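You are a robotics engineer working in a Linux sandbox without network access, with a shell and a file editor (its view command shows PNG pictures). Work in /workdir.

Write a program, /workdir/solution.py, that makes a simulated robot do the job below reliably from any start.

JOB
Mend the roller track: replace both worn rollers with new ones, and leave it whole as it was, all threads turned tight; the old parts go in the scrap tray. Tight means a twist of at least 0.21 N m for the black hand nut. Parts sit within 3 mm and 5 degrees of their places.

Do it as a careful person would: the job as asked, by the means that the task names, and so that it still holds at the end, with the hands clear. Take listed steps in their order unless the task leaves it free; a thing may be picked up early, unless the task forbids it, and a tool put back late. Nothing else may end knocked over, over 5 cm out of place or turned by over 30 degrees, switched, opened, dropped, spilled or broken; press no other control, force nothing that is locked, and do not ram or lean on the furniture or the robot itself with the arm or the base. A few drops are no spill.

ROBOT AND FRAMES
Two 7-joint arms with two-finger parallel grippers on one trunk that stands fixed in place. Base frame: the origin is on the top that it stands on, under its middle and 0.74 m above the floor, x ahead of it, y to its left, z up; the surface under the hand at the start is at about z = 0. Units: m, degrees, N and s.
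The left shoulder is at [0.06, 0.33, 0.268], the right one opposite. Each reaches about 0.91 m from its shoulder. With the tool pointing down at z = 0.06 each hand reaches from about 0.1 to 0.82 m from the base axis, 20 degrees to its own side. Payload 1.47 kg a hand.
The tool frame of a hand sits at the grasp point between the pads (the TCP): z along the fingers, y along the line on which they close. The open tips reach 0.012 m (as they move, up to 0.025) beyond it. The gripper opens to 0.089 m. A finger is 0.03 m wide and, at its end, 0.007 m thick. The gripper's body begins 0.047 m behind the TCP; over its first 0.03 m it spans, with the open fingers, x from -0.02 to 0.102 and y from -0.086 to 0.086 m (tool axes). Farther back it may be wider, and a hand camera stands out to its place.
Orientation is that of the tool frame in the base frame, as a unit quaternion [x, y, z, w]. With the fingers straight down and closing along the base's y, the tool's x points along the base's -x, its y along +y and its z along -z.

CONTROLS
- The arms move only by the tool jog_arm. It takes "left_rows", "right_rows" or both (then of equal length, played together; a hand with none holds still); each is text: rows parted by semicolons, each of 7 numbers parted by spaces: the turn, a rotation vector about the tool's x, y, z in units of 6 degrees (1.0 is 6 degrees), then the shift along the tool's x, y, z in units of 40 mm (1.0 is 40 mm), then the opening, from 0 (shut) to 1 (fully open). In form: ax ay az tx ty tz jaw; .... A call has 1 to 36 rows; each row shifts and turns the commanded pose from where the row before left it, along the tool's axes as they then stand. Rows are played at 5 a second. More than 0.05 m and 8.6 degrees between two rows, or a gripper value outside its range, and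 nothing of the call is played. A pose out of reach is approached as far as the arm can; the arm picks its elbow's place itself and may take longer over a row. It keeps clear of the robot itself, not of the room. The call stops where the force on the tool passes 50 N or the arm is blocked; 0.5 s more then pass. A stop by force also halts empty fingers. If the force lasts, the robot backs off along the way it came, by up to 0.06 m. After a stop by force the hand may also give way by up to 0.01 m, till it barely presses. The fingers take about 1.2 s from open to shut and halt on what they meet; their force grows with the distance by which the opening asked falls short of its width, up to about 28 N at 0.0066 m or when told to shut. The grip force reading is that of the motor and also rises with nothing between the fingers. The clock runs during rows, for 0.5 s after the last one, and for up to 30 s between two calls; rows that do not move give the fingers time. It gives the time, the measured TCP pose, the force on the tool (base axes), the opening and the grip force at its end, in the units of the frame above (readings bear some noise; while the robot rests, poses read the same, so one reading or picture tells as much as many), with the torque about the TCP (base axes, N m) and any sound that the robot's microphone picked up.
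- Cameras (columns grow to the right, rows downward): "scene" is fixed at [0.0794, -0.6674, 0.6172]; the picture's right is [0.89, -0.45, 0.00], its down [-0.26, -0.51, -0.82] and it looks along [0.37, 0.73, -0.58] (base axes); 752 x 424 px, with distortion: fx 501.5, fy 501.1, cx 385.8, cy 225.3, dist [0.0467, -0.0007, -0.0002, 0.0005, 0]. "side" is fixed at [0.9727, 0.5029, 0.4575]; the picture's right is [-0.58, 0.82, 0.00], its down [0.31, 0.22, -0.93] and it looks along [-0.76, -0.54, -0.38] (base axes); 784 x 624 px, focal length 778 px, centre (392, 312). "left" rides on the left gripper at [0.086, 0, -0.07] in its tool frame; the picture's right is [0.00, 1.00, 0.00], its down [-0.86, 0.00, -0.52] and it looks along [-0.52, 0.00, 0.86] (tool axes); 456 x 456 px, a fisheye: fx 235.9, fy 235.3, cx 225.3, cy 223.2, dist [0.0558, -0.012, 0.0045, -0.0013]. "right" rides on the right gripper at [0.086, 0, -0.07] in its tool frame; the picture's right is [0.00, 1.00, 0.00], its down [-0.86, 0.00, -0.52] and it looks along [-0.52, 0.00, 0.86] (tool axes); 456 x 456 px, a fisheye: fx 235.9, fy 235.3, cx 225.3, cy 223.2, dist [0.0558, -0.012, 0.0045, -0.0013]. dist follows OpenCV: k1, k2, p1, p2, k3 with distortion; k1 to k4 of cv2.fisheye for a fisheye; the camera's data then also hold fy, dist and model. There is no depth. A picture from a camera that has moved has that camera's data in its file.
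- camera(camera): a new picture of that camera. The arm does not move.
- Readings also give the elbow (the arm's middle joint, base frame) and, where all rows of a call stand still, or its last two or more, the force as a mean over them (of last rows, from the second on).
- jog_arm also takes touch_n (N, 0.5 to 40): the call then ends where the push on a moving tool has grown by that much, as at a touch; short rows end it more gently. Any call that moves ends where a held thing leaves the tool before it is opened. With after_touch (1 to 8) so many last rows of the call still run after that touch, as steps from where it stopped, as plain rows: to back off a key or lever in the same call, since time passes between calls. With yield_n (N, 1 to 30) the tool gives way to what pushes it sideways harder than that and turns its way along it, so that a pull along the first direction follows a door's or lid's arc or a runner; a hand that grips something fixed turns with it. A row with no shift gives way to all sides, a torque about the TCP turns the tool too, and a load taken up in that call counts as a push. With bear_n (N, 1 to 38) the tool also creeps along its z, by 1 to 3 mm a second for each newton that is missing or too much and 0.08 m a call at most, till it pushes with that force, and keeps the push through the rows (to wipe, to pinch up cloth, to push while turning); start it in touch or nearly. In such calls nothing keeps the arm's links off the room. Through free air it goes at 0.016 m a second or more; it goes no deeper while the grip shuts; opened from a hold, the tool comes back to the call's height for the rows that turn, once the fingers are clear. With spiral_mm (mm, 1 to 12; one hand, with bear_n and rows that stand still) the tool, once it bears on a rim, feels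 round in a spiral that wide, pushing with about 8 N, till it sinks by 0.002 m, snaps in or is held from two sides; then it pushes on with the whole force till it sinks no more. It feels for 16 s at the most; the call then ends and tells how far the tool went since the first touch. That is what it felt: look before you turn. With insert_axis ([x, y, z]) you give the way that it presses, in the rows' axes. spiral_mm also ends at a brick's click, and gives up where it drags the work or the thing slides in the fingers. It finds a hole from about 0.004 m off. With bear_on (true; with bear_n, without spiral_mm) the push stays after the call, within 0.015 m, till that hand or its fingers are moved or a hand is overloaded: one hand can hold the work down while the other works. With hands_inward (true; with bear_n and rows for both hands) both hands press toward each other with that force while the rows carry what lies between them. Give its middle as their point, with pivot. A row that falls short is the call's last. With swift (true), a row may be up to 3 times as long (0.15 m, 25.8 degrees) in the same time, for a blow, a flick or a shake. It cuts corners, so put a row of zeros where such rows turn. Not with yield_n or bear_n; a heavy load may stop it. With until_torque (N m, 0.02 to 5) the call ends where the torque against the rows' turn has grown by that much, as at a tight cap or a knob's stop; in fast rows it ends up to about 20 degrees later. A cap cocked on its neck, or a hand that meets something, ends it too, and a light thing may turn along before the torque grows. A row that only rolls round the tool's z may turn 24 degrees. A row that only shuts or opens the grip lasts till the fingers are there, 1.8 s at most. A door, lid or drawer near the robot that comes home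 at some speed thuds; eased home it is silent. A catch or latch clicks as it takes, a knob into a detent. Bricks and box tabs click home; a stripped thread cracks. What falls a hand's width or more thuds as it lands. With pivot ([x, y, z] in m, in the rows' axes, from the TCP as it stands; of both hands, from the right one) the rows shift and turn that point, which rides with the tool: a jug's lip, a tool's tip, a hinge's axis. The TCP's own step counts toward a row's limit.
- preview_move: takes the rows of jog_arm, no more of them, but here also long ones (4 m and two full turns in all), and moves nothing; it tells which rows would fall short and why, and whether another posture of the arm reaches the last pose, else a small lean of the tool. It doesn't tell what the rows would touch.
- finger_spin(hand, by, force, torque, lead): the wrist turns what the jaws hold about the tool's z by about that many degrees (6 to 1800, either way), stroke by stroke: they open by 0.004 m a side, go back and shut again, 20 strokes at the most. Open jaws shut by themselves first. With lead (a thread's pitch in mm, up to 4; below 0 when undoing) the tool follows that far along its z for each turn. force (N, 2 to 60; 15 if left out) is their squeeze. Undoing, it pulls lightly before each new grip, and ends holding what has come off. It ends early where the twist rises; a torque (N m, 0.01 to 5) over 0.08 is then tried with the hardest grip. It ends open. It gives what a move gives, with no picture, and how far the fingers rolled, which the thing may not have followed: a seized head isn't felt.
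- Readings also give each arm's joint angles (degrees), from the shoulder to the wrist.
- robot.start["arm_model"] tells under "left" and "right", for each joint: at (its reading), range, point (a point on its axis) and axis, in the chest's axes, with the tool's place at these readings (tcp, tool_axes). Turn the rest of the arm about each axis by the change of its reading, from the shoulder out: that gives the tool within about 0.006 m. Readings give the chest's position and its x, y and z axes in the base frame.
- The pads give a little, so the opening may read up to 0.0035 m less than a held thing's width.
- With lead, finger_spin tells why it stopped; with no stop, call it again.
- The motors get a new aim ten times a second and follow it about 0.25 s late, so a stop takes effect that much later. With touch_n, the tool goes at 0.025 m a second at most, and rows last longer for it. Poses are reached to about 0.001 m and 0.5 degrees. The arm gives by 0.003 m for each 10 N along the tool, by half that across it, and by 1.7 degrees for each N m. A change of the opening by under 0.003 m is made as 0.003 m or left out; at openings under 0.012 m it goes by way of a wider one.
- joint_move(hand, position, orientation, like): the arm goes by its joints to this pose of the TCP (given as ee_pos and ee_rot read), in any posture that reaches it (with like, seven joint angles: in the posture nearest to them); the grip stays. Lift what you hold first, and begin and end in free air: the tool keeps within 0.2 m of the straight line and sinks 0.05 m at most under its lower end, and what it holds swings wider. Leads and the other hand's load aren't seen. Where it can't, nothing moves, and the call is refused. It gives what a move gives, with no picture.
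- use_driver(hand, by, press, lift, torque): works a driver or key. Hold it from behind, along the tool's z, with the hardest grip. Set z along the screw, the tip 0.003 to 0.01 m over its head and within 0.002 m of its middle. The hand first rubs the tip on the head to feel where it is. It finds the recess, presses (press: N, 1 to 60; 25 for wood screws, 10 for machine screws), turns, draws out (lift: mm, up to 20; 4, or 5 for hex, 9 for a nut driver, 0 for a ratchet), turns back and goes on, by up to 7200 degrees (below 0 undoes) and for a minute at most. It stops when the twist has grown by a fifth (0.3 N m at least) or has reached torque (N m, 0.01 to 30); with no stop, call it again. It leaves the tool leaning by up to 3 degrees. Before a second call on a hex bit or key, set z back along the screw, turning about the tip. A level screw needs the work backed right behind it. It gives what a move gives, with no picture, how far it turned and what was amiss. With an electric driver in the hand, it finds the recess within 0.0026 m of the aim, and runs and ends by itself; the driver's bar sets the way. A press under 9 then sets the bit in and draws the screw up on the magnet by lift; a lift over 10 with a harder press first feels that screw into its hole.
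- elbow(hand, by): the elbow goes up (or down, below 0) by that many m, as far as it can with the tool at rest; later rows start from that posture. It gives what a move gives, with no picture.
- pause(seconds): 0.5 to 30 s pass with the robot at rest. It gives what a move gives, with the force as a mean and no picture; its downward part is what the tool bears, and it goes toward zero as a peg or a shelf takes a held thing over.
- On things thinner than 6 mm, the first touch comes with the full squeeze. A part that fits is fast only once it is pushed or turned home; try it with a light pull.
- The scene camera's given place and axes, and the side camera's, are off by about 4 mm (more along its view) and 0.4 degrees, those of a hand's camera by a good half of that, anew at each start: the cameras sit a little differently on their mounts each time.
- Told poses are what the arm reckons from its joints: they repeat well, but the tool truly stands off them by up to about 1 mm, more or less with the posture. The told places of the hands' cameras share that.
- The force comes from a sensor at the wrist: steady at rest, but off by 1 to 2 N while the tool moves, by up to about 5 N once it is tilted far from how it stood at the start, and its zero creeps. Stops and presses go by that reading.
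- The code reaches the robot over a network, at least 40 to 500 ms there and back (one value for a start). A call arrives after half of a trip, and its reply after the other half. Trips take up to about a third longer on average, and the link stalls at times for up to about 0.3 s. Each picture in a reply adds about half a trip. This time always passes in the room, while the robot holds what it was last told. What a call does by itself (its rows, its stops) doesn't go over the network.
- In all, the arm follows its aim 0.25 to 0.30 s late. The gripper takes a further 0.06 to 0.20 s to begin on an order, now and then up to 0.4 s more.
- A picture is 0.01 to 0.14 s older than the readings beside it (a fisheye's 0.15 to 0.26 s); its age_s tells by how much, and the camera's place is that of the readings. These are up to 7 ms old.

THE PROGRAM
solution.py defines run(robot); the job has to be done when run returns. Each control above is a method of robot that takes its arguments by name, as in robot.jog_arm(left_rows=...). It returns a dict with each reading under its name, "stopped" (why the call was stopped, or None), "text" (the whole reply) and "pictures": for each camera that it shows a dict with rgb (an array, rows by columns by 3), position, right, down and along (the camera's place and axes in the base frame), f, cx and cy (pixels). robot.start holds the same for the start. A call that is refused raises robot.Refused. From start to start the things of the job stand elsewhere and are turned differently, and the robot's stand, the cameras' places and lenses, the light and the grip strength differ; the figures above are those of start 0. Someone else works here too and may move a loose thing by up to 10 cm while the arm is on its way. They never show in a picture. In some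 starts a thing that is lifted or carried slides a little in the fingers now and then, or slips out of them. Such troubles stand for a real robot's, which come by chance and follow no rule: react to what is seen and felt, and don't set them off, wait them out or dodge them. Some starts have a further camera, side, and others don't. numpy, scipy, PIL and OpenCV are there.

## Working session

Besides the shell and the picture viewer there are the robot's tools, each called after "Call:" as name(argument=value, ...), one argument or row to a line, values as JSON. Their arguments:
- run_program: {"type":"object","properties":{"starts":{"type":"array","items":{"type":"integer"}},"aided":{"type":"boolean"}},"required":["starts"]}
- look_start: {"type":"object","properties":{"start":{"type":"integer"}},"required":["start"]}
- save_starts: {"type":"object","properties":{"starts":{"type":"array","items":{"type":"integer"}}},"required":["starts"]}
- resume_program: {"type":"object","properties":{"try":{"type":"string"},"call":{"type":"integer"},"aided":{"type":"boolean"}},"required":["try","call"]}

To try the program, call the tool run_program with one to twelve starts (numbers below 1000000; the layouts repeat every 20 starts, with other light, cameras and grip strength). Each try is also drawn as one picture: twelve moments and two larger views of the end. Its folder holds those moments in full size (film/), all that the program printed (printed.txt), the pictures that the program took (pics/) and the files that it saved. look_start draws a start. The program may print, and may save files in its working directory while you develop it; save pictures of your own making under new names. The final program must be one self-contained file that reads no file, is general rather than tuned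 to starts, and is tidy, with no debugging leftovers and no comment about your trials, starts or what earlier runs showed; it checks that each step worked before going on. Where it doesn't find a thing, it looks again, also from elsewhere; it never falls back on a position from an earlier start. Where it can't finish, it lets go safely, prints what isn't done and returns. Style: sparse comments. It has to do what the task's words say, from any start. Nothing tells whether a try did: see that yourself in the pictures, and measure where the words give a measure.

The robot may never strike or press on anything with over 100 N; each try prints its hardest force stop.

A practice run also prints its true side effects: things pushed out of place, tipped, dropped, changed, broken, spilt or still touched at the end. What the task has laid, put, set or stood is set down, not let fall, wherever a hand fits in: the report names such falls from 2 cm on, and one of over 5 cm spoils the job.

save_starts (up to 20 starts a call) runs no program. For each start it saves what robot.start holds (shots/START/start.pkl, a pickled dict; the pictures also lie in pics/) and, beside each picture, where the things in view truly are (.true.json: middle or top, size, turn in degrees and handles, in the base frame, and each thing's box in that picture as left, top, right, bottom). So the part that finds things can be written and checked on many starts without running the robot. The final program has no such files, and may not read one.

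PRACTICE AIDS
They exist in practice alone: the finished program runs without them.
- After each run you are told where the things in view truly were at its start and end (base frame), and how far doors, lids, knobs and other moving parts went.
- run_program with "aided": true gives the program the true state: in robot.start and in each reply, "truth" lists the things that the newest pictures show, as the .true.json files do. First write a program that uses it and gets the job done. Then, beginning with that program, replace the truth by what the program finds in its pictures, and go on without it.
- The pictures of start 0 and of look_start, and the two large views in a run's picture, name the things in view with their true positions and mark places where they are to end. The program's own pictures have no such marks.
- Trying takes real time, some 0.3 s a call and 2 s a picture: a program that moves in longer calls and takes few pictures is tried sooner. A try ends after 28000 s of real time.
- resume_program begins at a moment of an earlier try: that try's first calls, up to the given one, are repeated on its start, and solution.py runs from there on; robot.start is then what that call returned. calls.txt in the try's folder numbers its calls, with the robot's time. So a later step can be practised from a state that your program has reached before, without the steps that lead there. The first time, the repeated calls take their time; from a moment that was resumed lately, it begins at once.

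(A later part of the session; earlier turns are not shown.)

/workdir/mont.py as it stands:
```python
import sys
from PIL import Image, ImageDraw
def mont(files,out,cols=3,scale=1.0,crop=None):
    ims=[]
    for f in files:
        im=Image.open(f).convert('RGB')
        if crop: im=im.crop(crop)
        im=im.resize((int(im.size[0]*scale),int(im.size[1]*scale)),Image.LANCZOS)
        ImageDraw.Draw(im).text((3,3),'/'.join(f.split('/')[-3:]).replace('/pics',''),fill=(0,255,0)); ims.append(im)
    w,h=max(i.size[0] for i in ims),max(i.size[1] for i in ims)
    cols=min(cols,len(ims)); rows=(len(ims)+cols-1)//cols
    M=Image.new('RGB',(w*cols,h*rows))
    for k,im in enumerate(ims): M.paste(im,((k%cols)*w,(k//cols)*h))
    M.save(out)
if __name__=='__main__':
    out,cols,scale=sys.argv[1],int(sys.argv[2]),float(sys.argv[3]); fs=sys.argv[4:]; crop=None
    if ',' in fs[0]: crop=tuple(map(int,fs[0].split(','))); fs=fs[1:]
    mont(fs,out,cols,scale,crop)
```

```bash
cd /workdir; ls runs; cat runs/005*/log.txt | tr -s ' ' | cut -c1-220
```

```text
002_start4
003_start4
004_start12
004_start2
004_start4
005_start4
[215.4] l go [370.9 49.4 170. ] -> [371.3 49.7 170.6] [ -1.8 0.1 -135. ] F[-0.1, -0.2, -0.1] M[0.05, -0.01, 0.0] w0.0319 g28.0 q[ 23 -5 19 131 2 55 86] 
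[218.9] l go [370.9 49.4 170. ] -> [372. 49.3 170.5] [ 0. 0.3 135.2] F[-0.2, -0.4, -0.2] M[0.07, -0.03, 0.01] w0.0319 g27.9 q[ 26 -6 15 133 2 52 -4] 
[222.3] l go [370.9 49.4 170. ] -> [371.5 49.1 170.4] [-0.3 -0. 45. ] F[0.0, -0.2, -0.2] M[0.04, 0.0, 0.01] w0.0319 g27.6 q[ 30 -6 11 133 1 52 -94] 
[224.5] l go [180. 170. 170.] -> [180.6 169.6 169.9] [-0.1 0. 45.2] F[-0.3, 0.0, -0.4] M[0.02, -0.04, -0.01] w0.0319 g28.0 q[ 41 -60 12 169 11 70 -91] 
[227.2] l go [180. 170. 40.] -> [180.6 170. 41.1] [ 0.1 -0.3 45.2] F[-0.1, -0.2, -0.1] M[0.05, -0.01, 0.0] w0.0319 g27.6 q[100 -62 -72 177 -70 63 -38] 
[229.4] l go [180. 170. 18.] -> [180.7 170.2 30.4] [ 0.1 -0.3 45.2] F[-0.1, -0.2, 0.3] M[0.02, 0.0, 0.01] w0.0319 g27.9 q[102 -59 -75 177 -73 60 -37] stopped in row 7 (left hand): the force on the tool changed by as much
[230.9] l grip 0.05 -> [180.7 170.2 30.3] [ 0.1 -0.3 45.2] F[-0.1, 0.0, 0.2] M[0.01, -0.01, 0.01] w0.0501 g0.1 q[102 -59 -75 177 -73 60 -37] 
[232.5] l go [180. 170. 170.] -> [180. 170.6 170.5] [-0.1 0.1 44.7] F[0.2, -0.2, 0.1] M[0.05, 0.02, -0.01] w0.0501 g0.0 q[102 -77 -41 166 -40 87 -43] 
 TRUE [([0.181, 0.17, 0.009], 91.0, 0), ([0.489, 0.05, 0.094], -90.0, 0)]
[235.5] l go [489. 50. 160.] -> [489.4 49.5 159.8] [ 0.3 0.2 44.7] F[-0.3, -0.4, -0.1] M[0.06, -0.04, 0.0] w0.0501 g0.0 q[146 -54 -92 109 -56 78 -65] 
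[236.8] l go [489. 50. 113.5] -> [488.2 50.2 113.5] [ 0.1 0.1 45.1] F[-0.1, -0.2, 0.0] M[0.05, -0.01, 0.0] w0.0501 g0.2 q[147 -56 -97 112 -60 73 -63] 
[238.4] l grip 0 -> [488.9 49.9 113.8] [ 0. 0.1 45.2] F[0.2, 1.5, 0.4] M[0.02, -0.05, 0.0] w0.0319 g27.9 q[147 -56 -97 112 -60 73 -63] 
[306.3] l spin {'by': -1800, 'lead': -1.25, 'force': 15, 'torque': 0.6} -> [489.3 49.7 117.7] [ -0. -0.2 -74.9] F[0.0, -0.5, -0.2] M[0.08, 0.0, 0.0] w0.0479 g0.2 q[ 160 -28 -121 115 -30 54 159] 
 ['fingers rolled: -960.0', 'strokes: 6']
[368.9] l spin {'by': -1800, 'lead': -1.25, 'force': 15, 'torque': 0.6} -> [489. 49.8 121.2] [ 0.4 -0.1 -75. ] F[0.1, -0.3, -0.2] M[0.07, 0.02, 0.01] w0.0479 g0.1 q[ 159 -28 -121 115 -30 54 159] 
 ['fingers rolled: -720.0', 'strokes: 5']
[415.6] l spin {'by': -1800, 'lead': -1.25, 'force': 15, 'torque': 0.6} -> [489.3 49.8 127.7] [ -0.1 0.3 -74.7] F[0.1, 0.0, -0.3] M[0.01, 0.02, 0.0] w0.0319 g27.5 q[ 159 -28 -120 114 -29 55 159] it has come off its threa
 ['fingers rolled: -540.0', 'strokes: 4']
 TRUE [([0.181, 0.17, 0.009], 91.0, 0), ([0.489, 0.049, 0.106], -31.0, 1)]
[417.2] l go [489.3 49.8 170. ] -> [488.2 50.4 170. ] [ -0. 0.4 -74.8] F[0.2, 0.0, -0.1] M[0.01, 0.03, 0.01] w0.0319 g27.6 q[ 156 -24 -116 112 -25 60 156] 
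[422.4] l go [489.3 49.8 170. ] -> [488.9 49.9 170.3] [ -0.3 0. 135.3] F[0.1, -0.1, 0.0] M[0.02, 0.02, 0.01] w0.0319 g28.3 q[145 -48 -94 109 -50 74 22] 
[425.9] l go [489.3 49.8 170. ] -> [489. 50.1 170. ] [ 0. 0.1 45.2] F[-0.3, -0.1, -0.3] M[0.04, -0.03, 0.01] w0.0319 g27.4 q[146 -62 -86 108 -62 85 -62] 
[428.9] l go [170. 250. 170.] -> [169.9 250. 170.9] [ 0.2 0.2 45.3] F[0.2, -0.2, -0.1] M[0.04, 0.03, 0.01] w0.0319 g27.6 q[ 86 -99 -34 172 -35 106 -53] 
[430.4] l go [170. 250. 40.] -> [170.6 249.3 103.4] [ 0. 0.1 45.2] F[0.0, -0.1, -0.2] M[0.03, 0.0, 0.01] w0.0319 g27.6 q[ 84 -116 -57 181 -56 115 -50] 
[432.0] l go [170. 250. 18.] -> [171.8 248.6 99. ] [ 0.6 -0. 45.2] F[0.1, 0.0, -0.1] M[0.02, 0.02, 0.01] w0.0319 g28.1 q[ 84 -116 -59 181 -58 116 -50] 
[433.4] l grip 0.05 -> [171.8 248.6 99. ] [ 0.6 -0. 45.2] F[0.2, -0.1, 0.1] M[0.04, 0.04, 0.01] w0.0501 g0.0 q[ 84 -116 -59 181 -58 116 -50] 
[434.9] l go [170. 250. 170.] -> [172.2 247.8 180.7] [ 0.5 -0.1 45.2] F[0.2, -0.1, -0.1] M[0.02, 0.04, 0.01] w0.0501 g0.1 q[ 95 -101 -35 169 -37 110 -46] 
 TRUE [([0.181, 0.17, 0.009], 91.0, 0), ([0.304, 0.221, 0.009], 15.0, 180)]
[437.9] l go [460. 50. 130.] -> [462.3 48.4 135. ] [0.5 0.3 0. ] F[0.3, -0.2, -0.1] M[0.03, 0.03, 0.01] w0.0501 g0.1 q[147 -81 -79 113 -77 97 -98] 
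[439.3] l go [430. 50. 130.] -> [431.3 49.2 134.6] [0.3 0.1 0.1] F[0.1, -0.3, 0.3] M[0.07, 0.03, 0.02] w0.0501 g0.1 q[144 -81 -78 119 -76 96 -94] 
[440.8] l go [430. 50. 98.5] -> [430.1 49. 102.5] [0.3 0.2 0.1] F[0.1, 0.0, -0.1] M[0.01, 0.02, 0.01] w0.0501 g0.1 q[144 -83 -81 121 -79 94 -94] 
[443.0] l grip 0 -> [430.2 49.3 102.3] [0.3 0.2 0.1] F[0.1, 0.3, 0.4] M[0.03, 0.02, 0.0] w0.0319 g27.4 q[144 -83 -81 121 -79 94 -94] 
[445.9] l go [430. 50. 130.] -> [430.8 49.5 132.9] [0.3 0.2 0.1] F[0.2, -0.3, -1.5] M[0.06, 0.03, 0.01] w0.0319 g27.9 q[144 -81 -78 119 -76 96 -94] 
[448.7] l go [170. 40. 170.] -> [170.5 39.4 173.3] [0.1 0.3 0. ] F[0.4, -0.1, -1.6] M[0.03, 0.06, 0.01] w0.0319 g28.1 q[150 -77 -62 146 -59 94 -59] 
[450.4] l go [170. 40. 37.5] -> [170.3 39.6 39.4] [0.1 0.3 0.1] F[0.7, -0.1, -1.2] M[0.02, 0.1, 0.01] w0.0319 g28.0 q[150 -79 -87 154 -82 82 -57] 
[452.7] l go [170. 40. 15.5] -> [170. 39.6 29.9] [0.1 0.3 0. ] F[0.2, -0.1, -1.6] M[0.03, 0.04, 0.01] w0.0319 g28.2 q[150 -79 -89 154 -84 80 -57] stopped in row 8 (left hand): the force on the tool changed by as much
[454.1] l grip 0.05 -> [170.1 39.5 29.5] [0.1 0.2 0.1] F[0.4, -0.1, 0.1] M[0.02, 0.07, 0.01] w0.0496 g0.1 q[150 -79 -89 154 -84 80 -57] 
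[455.7] l go [170. 40. 170.] -> [169.1 40.4 169.3] [-0.2 -0.3 0. ] F[0.4, 0.0, 0.2] M[0.01, 0.06, 0.01] w0.0496 g0.0 q[149 -77 -62 147 -60 93 -59] 
 TRUE [([0.17, 0.039, 0.016], -90.0, 0)]
[459.7] l go [371. 50. 140.] -> [371.1 49.3 140.3] [ 0.2 0. 89.8] F[0.3, -0.3, 0.1] M[0.06, 0.05, 0.01] w0.0356 g0.0 q[138 -67 -79 130 -65 83 -1] 
[461.4] l go [371. 50. 84.] -> [371.1 49.5 83.9] [ 0.2 0. 89.7] F[0.3, -0.1, 0.2] M[0.02, 0.06, 0.01] w0.0356 g0.1 q[140 -68 -87 132 -72 78 0] 
[463.4] l grip 0 -> [371.3 49.6 84.3] [ 0. 0. 89.8] F[0.9, -0.1, 0.7] M[0.03, 0.05, 0.01] w0.0179 g27.6 q[140 -68 -87 132 -72 78 0] 
[467.1] l go [371. 50. 130.] -> [371.1 49.8 129.3] [ 0. 0. 89.8] F[0.0, -0.2, -1.2] M[0.04, 0.01, 0.01] w0.0179 g27.8 q[138 -67 -80 130 -66 82 -1] 
[468.9] l go [300. 40. 170.] -> [298.9 40.1 169.5] [-0.2 -0. 89.8] F[0.3, 0.0, -1.1] M[0.01, 0.05, 0.01] w0.0179 g27.4 q[138 -65 -70 136 -59 85 7] 
[470.6] l go [300. 40. 41.] -> [300. 40.2 40.9] [ 0. 0. 89.8] F[0.9, 0.1, -1.3] M[0.01, 0.13, 0.01] w0.0179 g27.6 q[142 -67 -92 142 -77 72 11] 
[473.0] l go [300. 40. 19.] -> [300.8 39.3 29.1] [ 0. 0. 89.8] F[0.2, 0.0, 0.4] M[0.07, 0.06, 0.01] w0.0179 g27.8 q[143 -68 -94 141 -78 70 12] stopped in row 8 (left hand): the force on the tool changed by as much
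[474.4] l grip 0.036 -> [300.4 40.1 29.2] [ 0. 0. 89.8] F[0.1, -0.1, 0.3] M[0.02, 0.02, 0.0] w0.0356 g0.0 q[143 -68 -94 142 -78 70 12] 
[476.1] l go [300. 40. 170.] -> [299.2 40.7 170.3] [-0.3 0.3 90.2] F[0.5, 0.0, 0.3] M[0.01, 0.08, 0.01] w0.0356 g0.1 q[137 -64 -70 136 -59 84 7] 
 TRUE [([0.3, 0.04, 0.009], -90.0, 0), ([0.489, 0.05, 0.064], -90.0, 0)]
[478.4] l go [489. 50. 140.] -> [489.2 50.9 139.2] [ 0.1 -0.2 90.2] F[0.0, 0.6, -0.1] M[-0.03, -0.01, 0.01] w0.0356 g0.2 q[146 -67 -87 109 -67 85 -15] 
[480.1] l go [489. 50. 84.] -> [488.3 50.8 83.6] [-0. -0.3 90.2] F[0.2, -0.2, 0.3] M[0.03, 0.04, 0.01] w0.0356 g0.0 q[147 -69 -93 112 -72 80 -14] 
[482.1] l grip 0 -> [488.4 50.9 83.9] [-0.2 -0.3 90.2] F[1.2, -0.1, 0.3] M[0.02, 0.01, -0.01] w0.0179 g27.8 q[147 -69 -93 112 -72 80 -14] 
[485.9] l go [489. 50. 130.] -> [488.4 50.9 129.5] [-0. -0.3 90.2] F[0.1, 0.0, -1.1] M[0.01, 0.03, 0.01] w0.0179 g27.9 q[146 -67 -88 110 -68 84 -15] 
[488.5] l go [250. 40. 170.] -> [250.2 40.7 169.5] [ 0. 0. 90.2] F[0.4, 0.1, -0.9] M[0.01, 0.07, 0.01] w0.0179 g27.8 q[138 -64 -66 142 -56 83 13] 
[490.3] l go [250. 40. 41.] -> [249.8 40.5 40.6] [ 0.2 -0. 90.2] F[0.3, 1.3, 1.7] M[0.02, 0.02, 0.0] w0.0179 g27.8 q[143 -64 -90 148 -76 68 18] 
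[491.5] l go [250. 40. 19.] -> [249.8 40.3 40.6] [ 0.2 -0. 90.2] F[0.2, -0.3, 0.4] M[0.07, 0.04, 0.01] w0.0179 g27.9 q[143 -64 -90 148 -75 68 18] stopped in row 2 (left hand): the force on the tool changed by as much
[492.9] l grip 0.036 -> [250. 40.3 40.5] [ 0.2 -0. 90.2] F[1.0, 0.0, 0.0] M[0.0, 0.06, 0.01] w0.0356 g0.0 q[143 -64 -90 147 -75 68 18] 
[494.6] l go [250. 40. 170.] -> [249.7 40.3 170.8] [-0. 0.2 89.6] F[0.4, 0.0, 0.5] M[0.0, 0.05, -0.01] w0.0356 g0.0 q[137 -64 -66 142 -56 83 12] 
 TRUE [([0.3, 0.04, 0.009], -90.0, 0), ([0.267, 0.039, 0.009], -90.0, 90)]
[498.4] l go [490. 50. 150.] -> [489.7 49.3 149.7] [ 0.1 0.2 -0.3] F[-0.4, -0.2, 0.5] M[0.05, -0.06, 0.01] w0.0888 g0.0 q[ 148 -77 -80 108 -74 95 -103] 
[500.3] l go [430. 128. 100.] -> [429. 127.5 99.4] [-0.1 -0.2 0. ] F[0.5, -0.3, 0.4] M[0.05, 0.07, 0.02] w0.0437 g0.0 q[ 128 -82 -80 131 -78 92 -100] 
[501.8] l go [430. 128. 60.] -> [430.2 128.2 59.4] [ 0. -0.2 0. ] F[-0.1, -0.2, 0.3] M[0.04, 0.0, 0.01] w0.0437 g0.1 q[ 128 -84 -86 132 -83 89 -100] 
[503.4] l grip 0 -> [430.1 128.3 59.4] [ 0. -0.2 0. ] F[0.1, -0.1, 0.4] M[0.02, 0.04, 0.03] w0.0277 g27.7 q[ 128 -84 -86 132 -83 89 -100] 
[508.3] l go [430. 128. 130.] -> [429.7 127.8 129.8] [ 0. -0.2 0. ] F[0.2, -0.2, -1.0] M[0.04, 0.04, 0.01] w0.0277 g28.0 q[ 128 -80 -76 129 -74 94 -101] 
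```

```bash
cd /workdir; R=runs/005_start4/pics; ls $R/*.png | xargs -n1 basename | tr '\n' ' '; F=($(ls $R/*left.png)); n=${#F[@]}; python3 mont.py my/a.png 3 1.4 ${F[@]:$((n-19)):9};  python3 mont.py my/b.png 2 2 ${F[@]:$((n-4)):4}
```

```text
042_left.png 052_left.png 062_left.png 071_left.png 074_left.png 076_left.png 079_left.png 081_left.png 087_left.png 089_left.png 092_left.png 094_left.png 096_left.png 102_left.png 104_left.png 106_left.png 108_left.png 111_left.png 117_left.png 119_left.png 121_left.png 124_left.png 126_left.png 127_side.png 128_scene.png 
```

View /workdir/my/a.png

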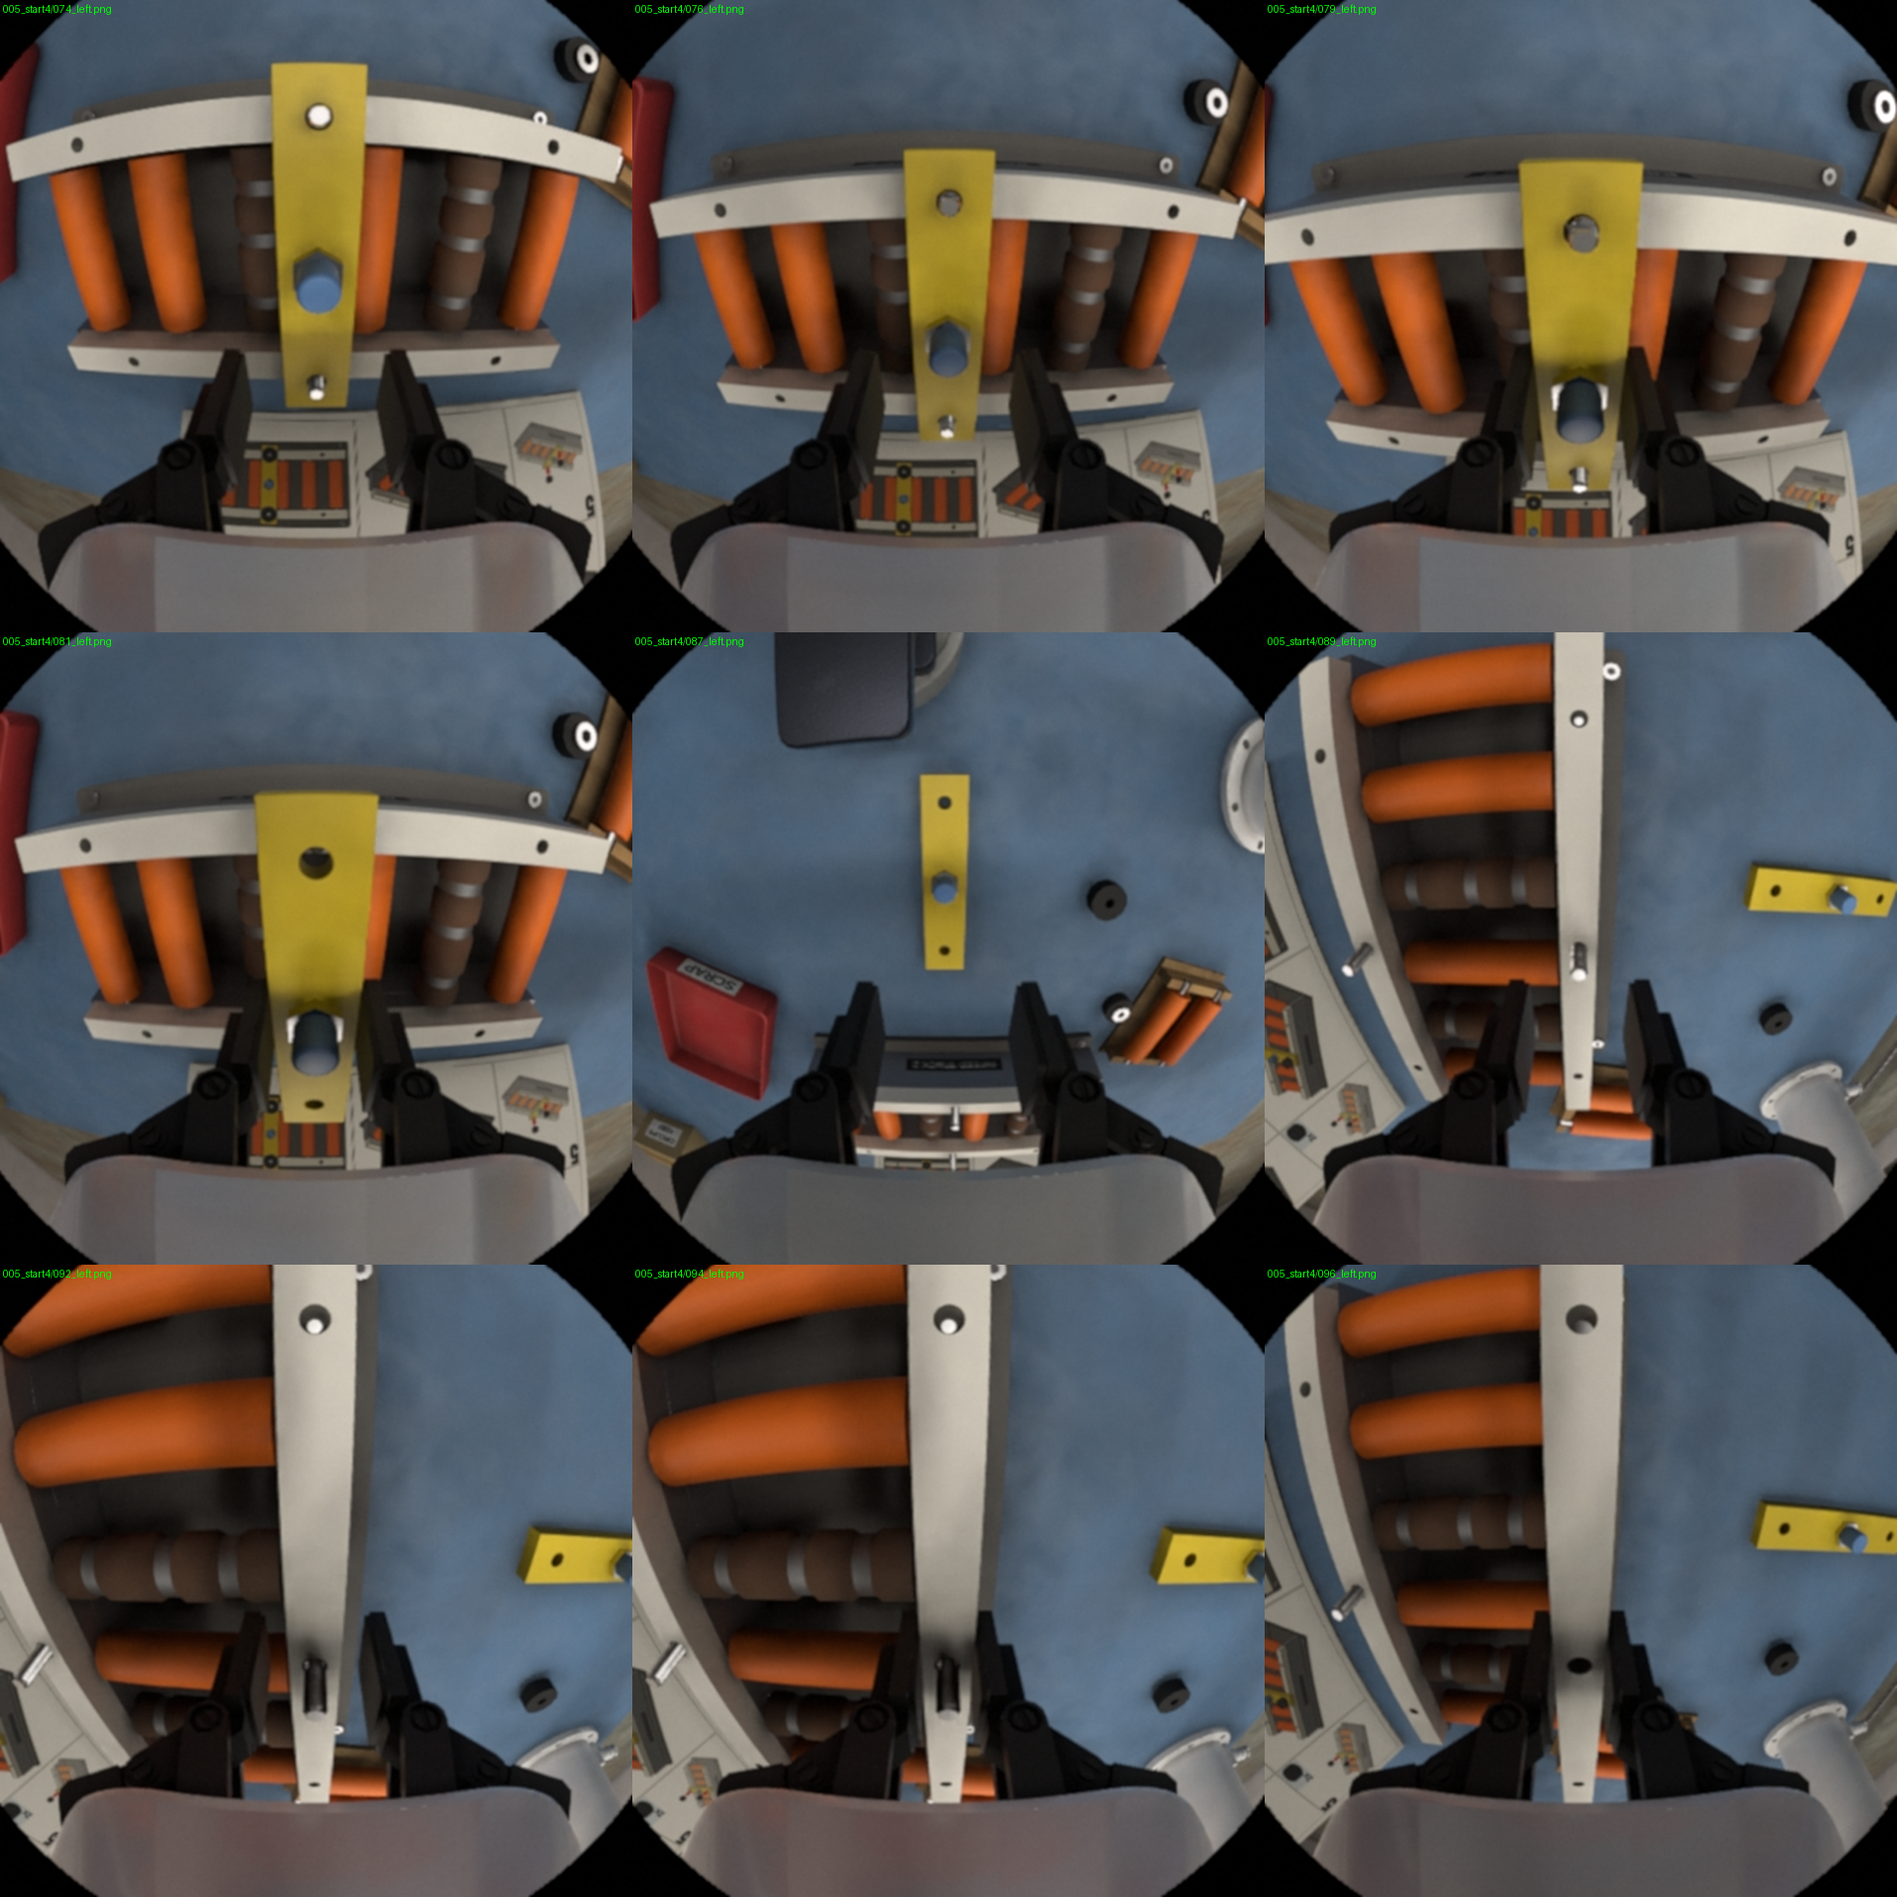

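View /workdir/my/b.png

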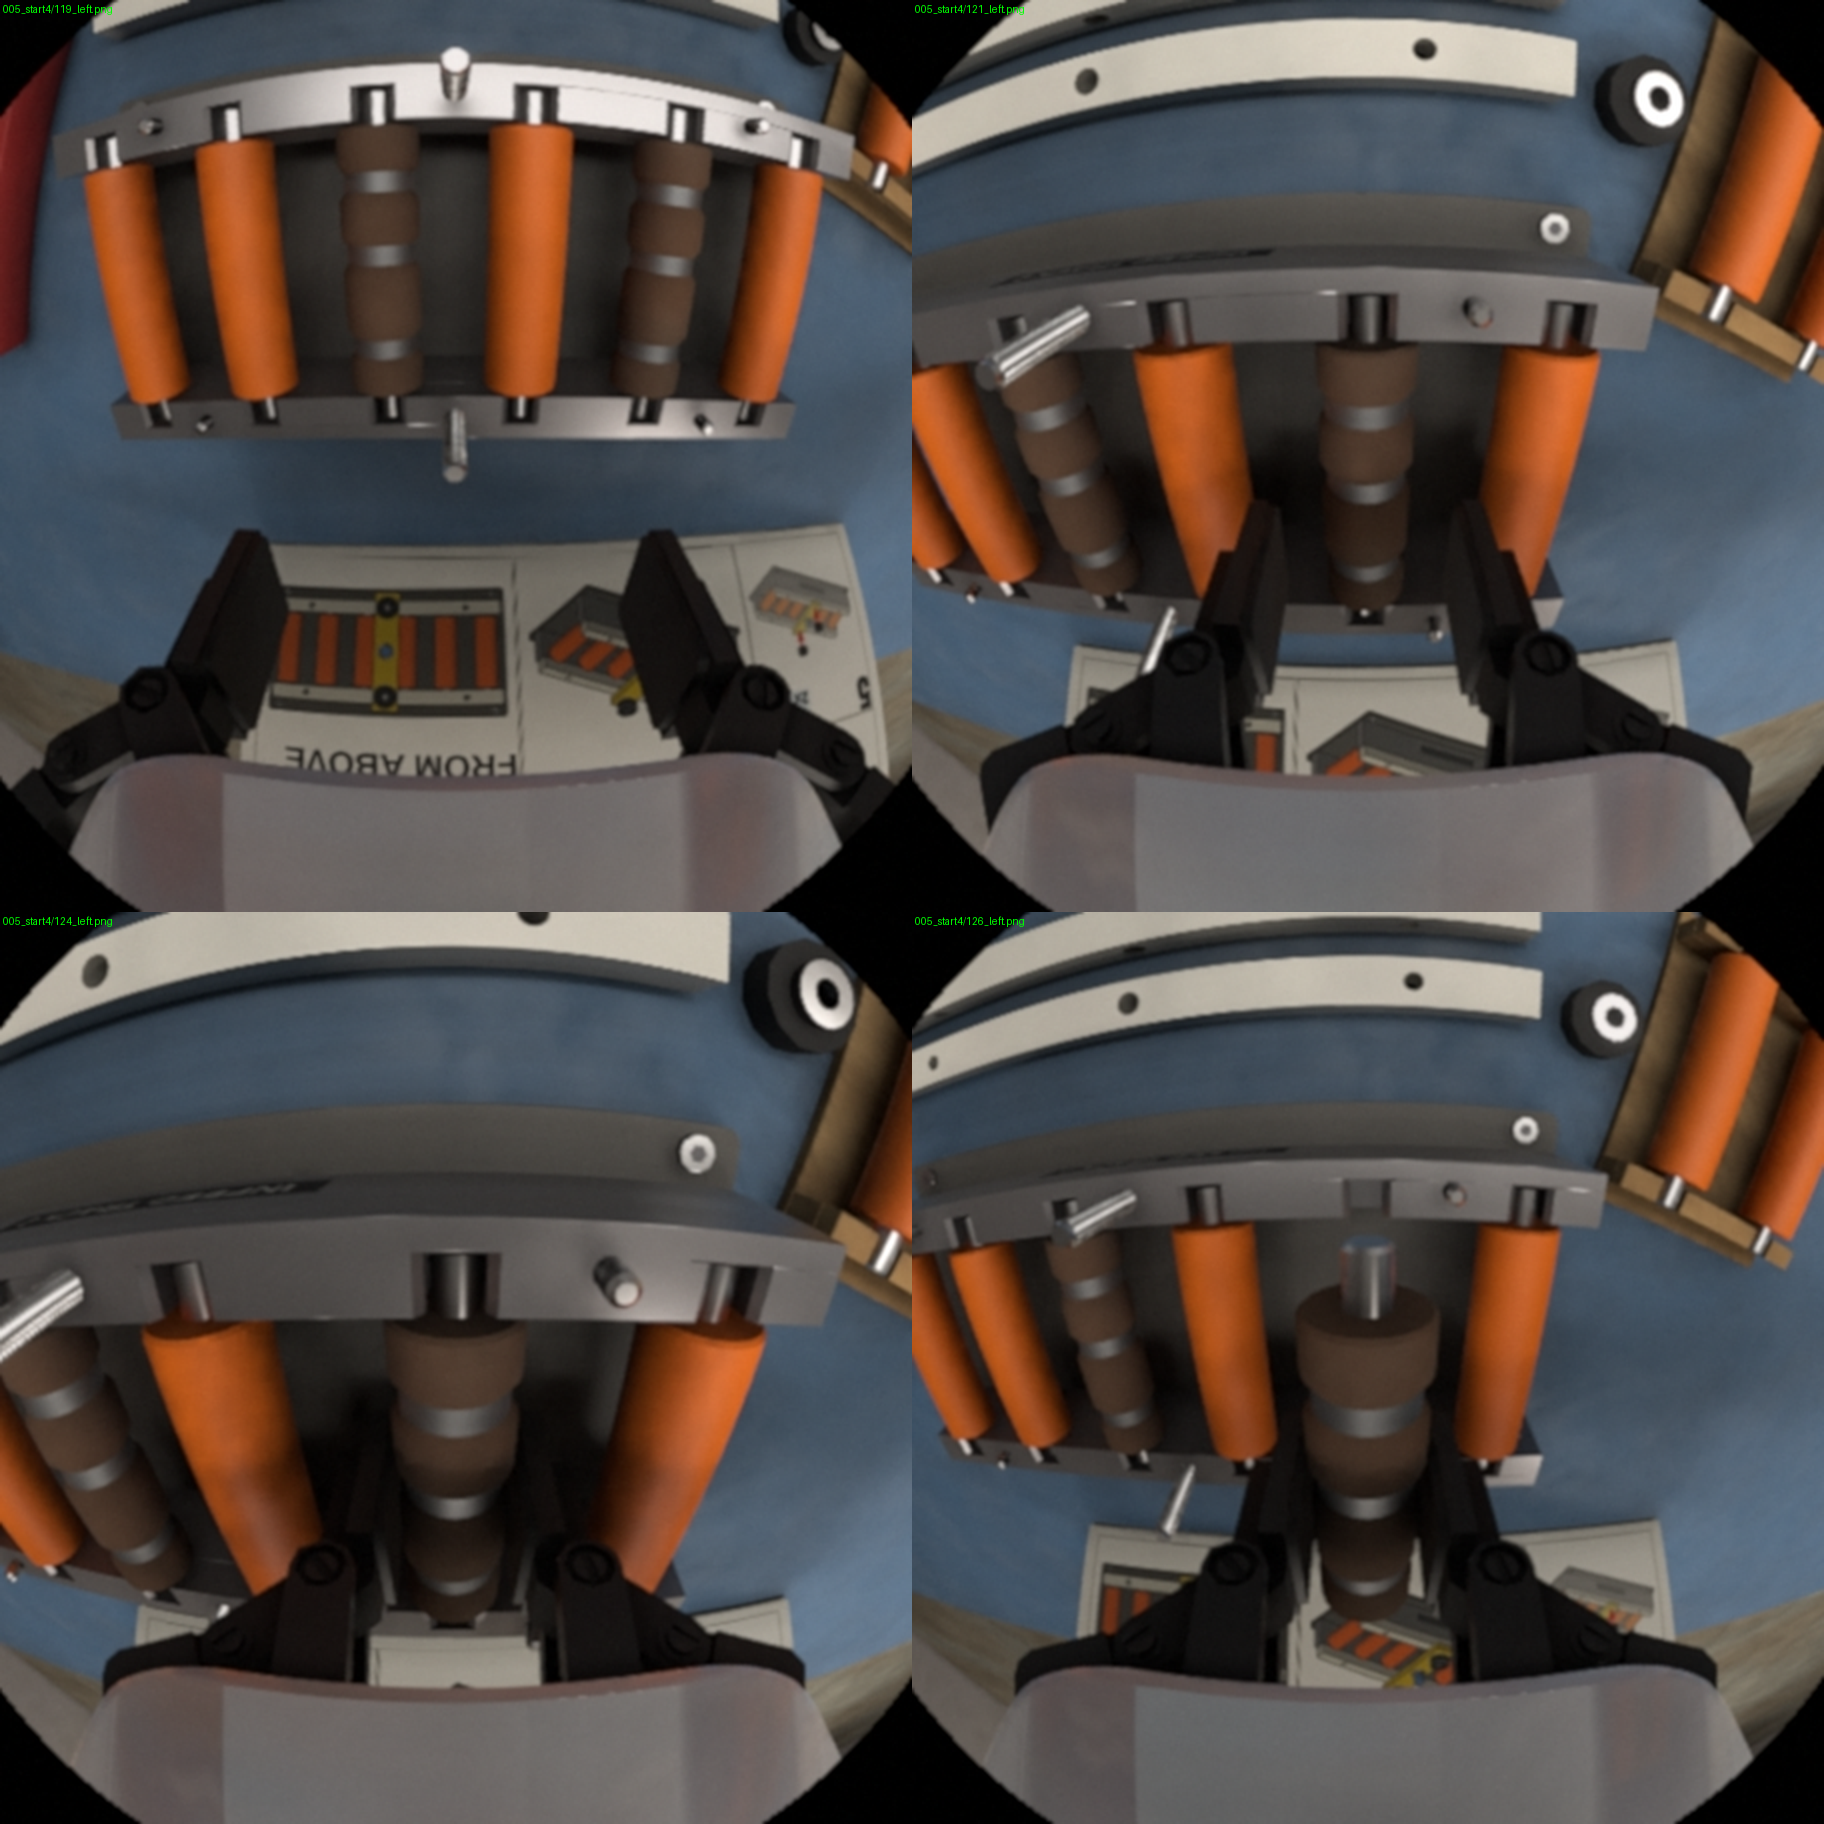

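```bash
cd /workdir; cat > vis0.py <<'E'
import numpy as np, cv2, json
from scipy.spatial.transform import Rotation as Rot
from scipy.optimize import least_squares
np.set_printoptions(suppress=True,linewidth=200,precision=4)
def load(f):
    d=json.load(open(f.replace('.png','.json'))); d['rgb']=cv2.imread(f)[:,:,::-1].copy(); return d
def proj(d,P,cal=np.zeros(6)):
    R=np.array([d['right'],d['down'],d['along']]); U,_,V=np.linalg.svd(R); R=U@V
    Q=(np.asarray(P)-d['position'])@R.T
    Q=(Q-cal[:3])@Rot.from_rotvec(cal[3:]).as_matrix()
    r=np.hypot(Q[...,0],Q[...,1])+1e-12; t=np.arctan2(r,Q[...,2]); k=d['dist']
    s=t*(1+k[0]*t**2+k[1]*t**4+k[2]*t**6+k[3]*t**8)/r
    return np.stack([d['cx']+d['f']*s*Q[...,0],d['cy']+d['fy']*s*Q[...,1]],-1)
def patch(d,o,u,v,nu,nv,cal=np.zeros(6)):
    g=np.asarray(o)+np.arange(-nu,nu+1)[None,:,None]*np.asarray(u)+np.arange(-nv,nv+1)[:,None,None]*np.asarray(v)
    m=proj(d,g,cal).astype(np.float32)
    return cv2.remap(d['rgb'],m[...,0],m[...,1],cv2.INTER_CUBIC)
def hole(d,P,cal):
    P=np.array(P,float)
    for it in range(3):
        im=patch(d,P,[0.0002,0,0],[0,0.0002,0],35,35,cal).astype(float).mean(2)
        w=np.clip((np.percentile(im,70)*0.85-im)/(np.percentile(im,70)*0.3),0,1)
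        yy,xx=np.mgrid[-35:36,-35:36]; w*=np.hypot(xx,yy)<(34 if it==0 else 26)
        P[:2]+=np.array([(w*xx).sum(),(w*yy).sum()])/w.sum()*0.0002
    return proj(d,P,cal),2*np.sqrt(w.sum()/np.pi)*0.2
E
cat > cal0.py <<'E'
from vis0 import *
fs=[f'runs/002_start4/pics/{n}_left.png' for n in('005','007','009','014','018')]+[f'runs/005_start4/pics/{n}_left.png' for n in('074','076','079')]
D=[load(f) for f in fs]
cal=np.zeros(6); g=np.array([0.43,0.05,0.073,0.059,0.104])
def pts(g): return np.array([[g[0]+a*g[3],g[1]+b*g[4],g[2]] for a in(-1,1) for b in(-1,1)])
for it in range(3):
    obs=[]
    for i,d in enumerate(D):
        for j,P in enumerate(pts(g)):
            uv,dia=hole(d,P,cal)
            if 4<dia<8: obs.append((i,j,uv,dia))
    def res(x): return np.concatenate([proj(D[i],pts(x[6:])[j],x[:6])-uv for i,j,uv,_ in obs]+[[(x[8]-0.073)*3000]])
    s=least_squares(res,np.r_[cal,g],loss='soft_l1',f_scale=0.4,x_scale=1e-3); cal,g=s.x[:6],s.x[6:]
    print(cal[:3]*1000,np.degrees(cal[3:]),g,len(obs),np.median(abs(s.fun)))
print([(i,j,round(dia,1)) for i,j,_,dia in obs]); print(s.fun[:-1].reshape(-1,2).round(1).tolist())
np.save('my/cal4.npy',cal)
def grid(im,res,step=0.005):
    im=im.copy(); h,w=im.shape[:2]; k=int(round(step/res))
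    for x in range(w//2%k,w,k):
        for y in range(h//2%k,h,k): im[y-1:y+1,x-1:x+1]=(0,255,0) if (x!=w//2 and y!=h//2) else (255,0,255)
    return im
R='runs/005_start4/pics/'
a=grid(patch(load(R+'119_left.png'),[0.371,0.05,0.055],[0,0.0002,0],[0.0002,0,0],800,110,cal),0.0002)
b=grid(patch(load(R+'124_left.png'),[0.371,0.128,0.055],[0,0.0001,0],[0.0001,0,0],800,200,cal),0.0001)
c=grid(patch(load(R+'126_left.png'),[0.371,0.128,0.055],[0,0.0001,0],[0.0001,0,0],800,200,cal),0.0001)
e=grid(patch(load(R+'074_left.png'),[0.40,0.05,0.085],[0.0001,0,0],[0,0.0001,0],800,200,cal),0.0001)
cv2.imwrite('my/a.png',np.vstack([a,b,c,e])[:,:,::-1])
E
python3 cal0.py
```

```text
[-0.7695 -1.3085  1.5986] [-0.0285  0.1287 -0.1676] [0.4304 0.0503 0.073  0.059  0.1039] 31 0.19642288869258095
[-0.7675 -1.308   1.6002] [-0.0282  0.1282 -0.1678] [0.4304 0.0503 0.073  0.059  0.1039] 31 0.19804310277513082
[-0.7675 -1.308   1.6002] [-0.0282  0.1282 -0.1678] [0.4304 0.0503 0.073  0.059  0.1039] 31 0.19807185402549976
[(0, 0, np.float64(6.3)), (0, 1, np.float64(6.2)), (0, 2, np.float64(6.6)), (0, 3, np.float64(6.6)), (1, 0, np.float64(6.7)), (1, 1, np.float64(6.8)), (1, 2, np.float64(6.7)), (1, 3, np.float64(6.9)), (2, 0, np.float64(6.8)), (2, 1, np.float64(6.9)), (2, 3, np.float64(5.4)), (3, 0, np.float64(6.5)), (3, 1, np.float64(6.5)), (3, 2, np.float64(6.8)), (3, 3, np.float64(6.4)), (4, 0, np.float64(5.7)), (4, 1, np.float64(6.2)), (4, 2, np.float64(6.3)), (4, 3, np.float64(7.0)), (5, 0, np.float64(6.8)), (5, 1, np.float64(6.8)), (5, 2, np.float64(6.7)), (5, 3, np.float64(6.7)), (6, 0, np.float64(6.8)), (6, 1, np.float64(6.9)), (6, 2, np.float64(6.6)), (6, 3, np.float64(6.7)), (7, 0, np.float64(6.8)), (7, 1, np.float64(6.9)), (7, 2, np.float64(6.5)), (7, 3, np.float64(6.8))]
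[[-0.1, -0.3], [-0.3, 0.0], [-0.1, 0.1], [0.0, 0.2], [0.1, -0.3], [0.5, -0.1], [0.6, -0.1], [0.3, 0.1], [-0.1, 0.3], [-0.1, 0.4], [6.9, -3.4], [-0.4, -0.0], [0.3, 0.2], [-0.4, 0.1], [0.3, 0.3], [-0.0, -0.0], [0.7, 0.3], [0.0, -0.2], [-0.2, 0.1], [-0.3, -0.2], [0.1, 0.1], [0.1, -0.3], [-0.4, 0.1], [-0.2, 0.2], [0.1, 0.3], [0.2, 0.3], [-0.1, 0.4], [-0.3, -0.6], [-0.1, -0.3], [0.0, -0.5], [-0.3, -0.3]]
```

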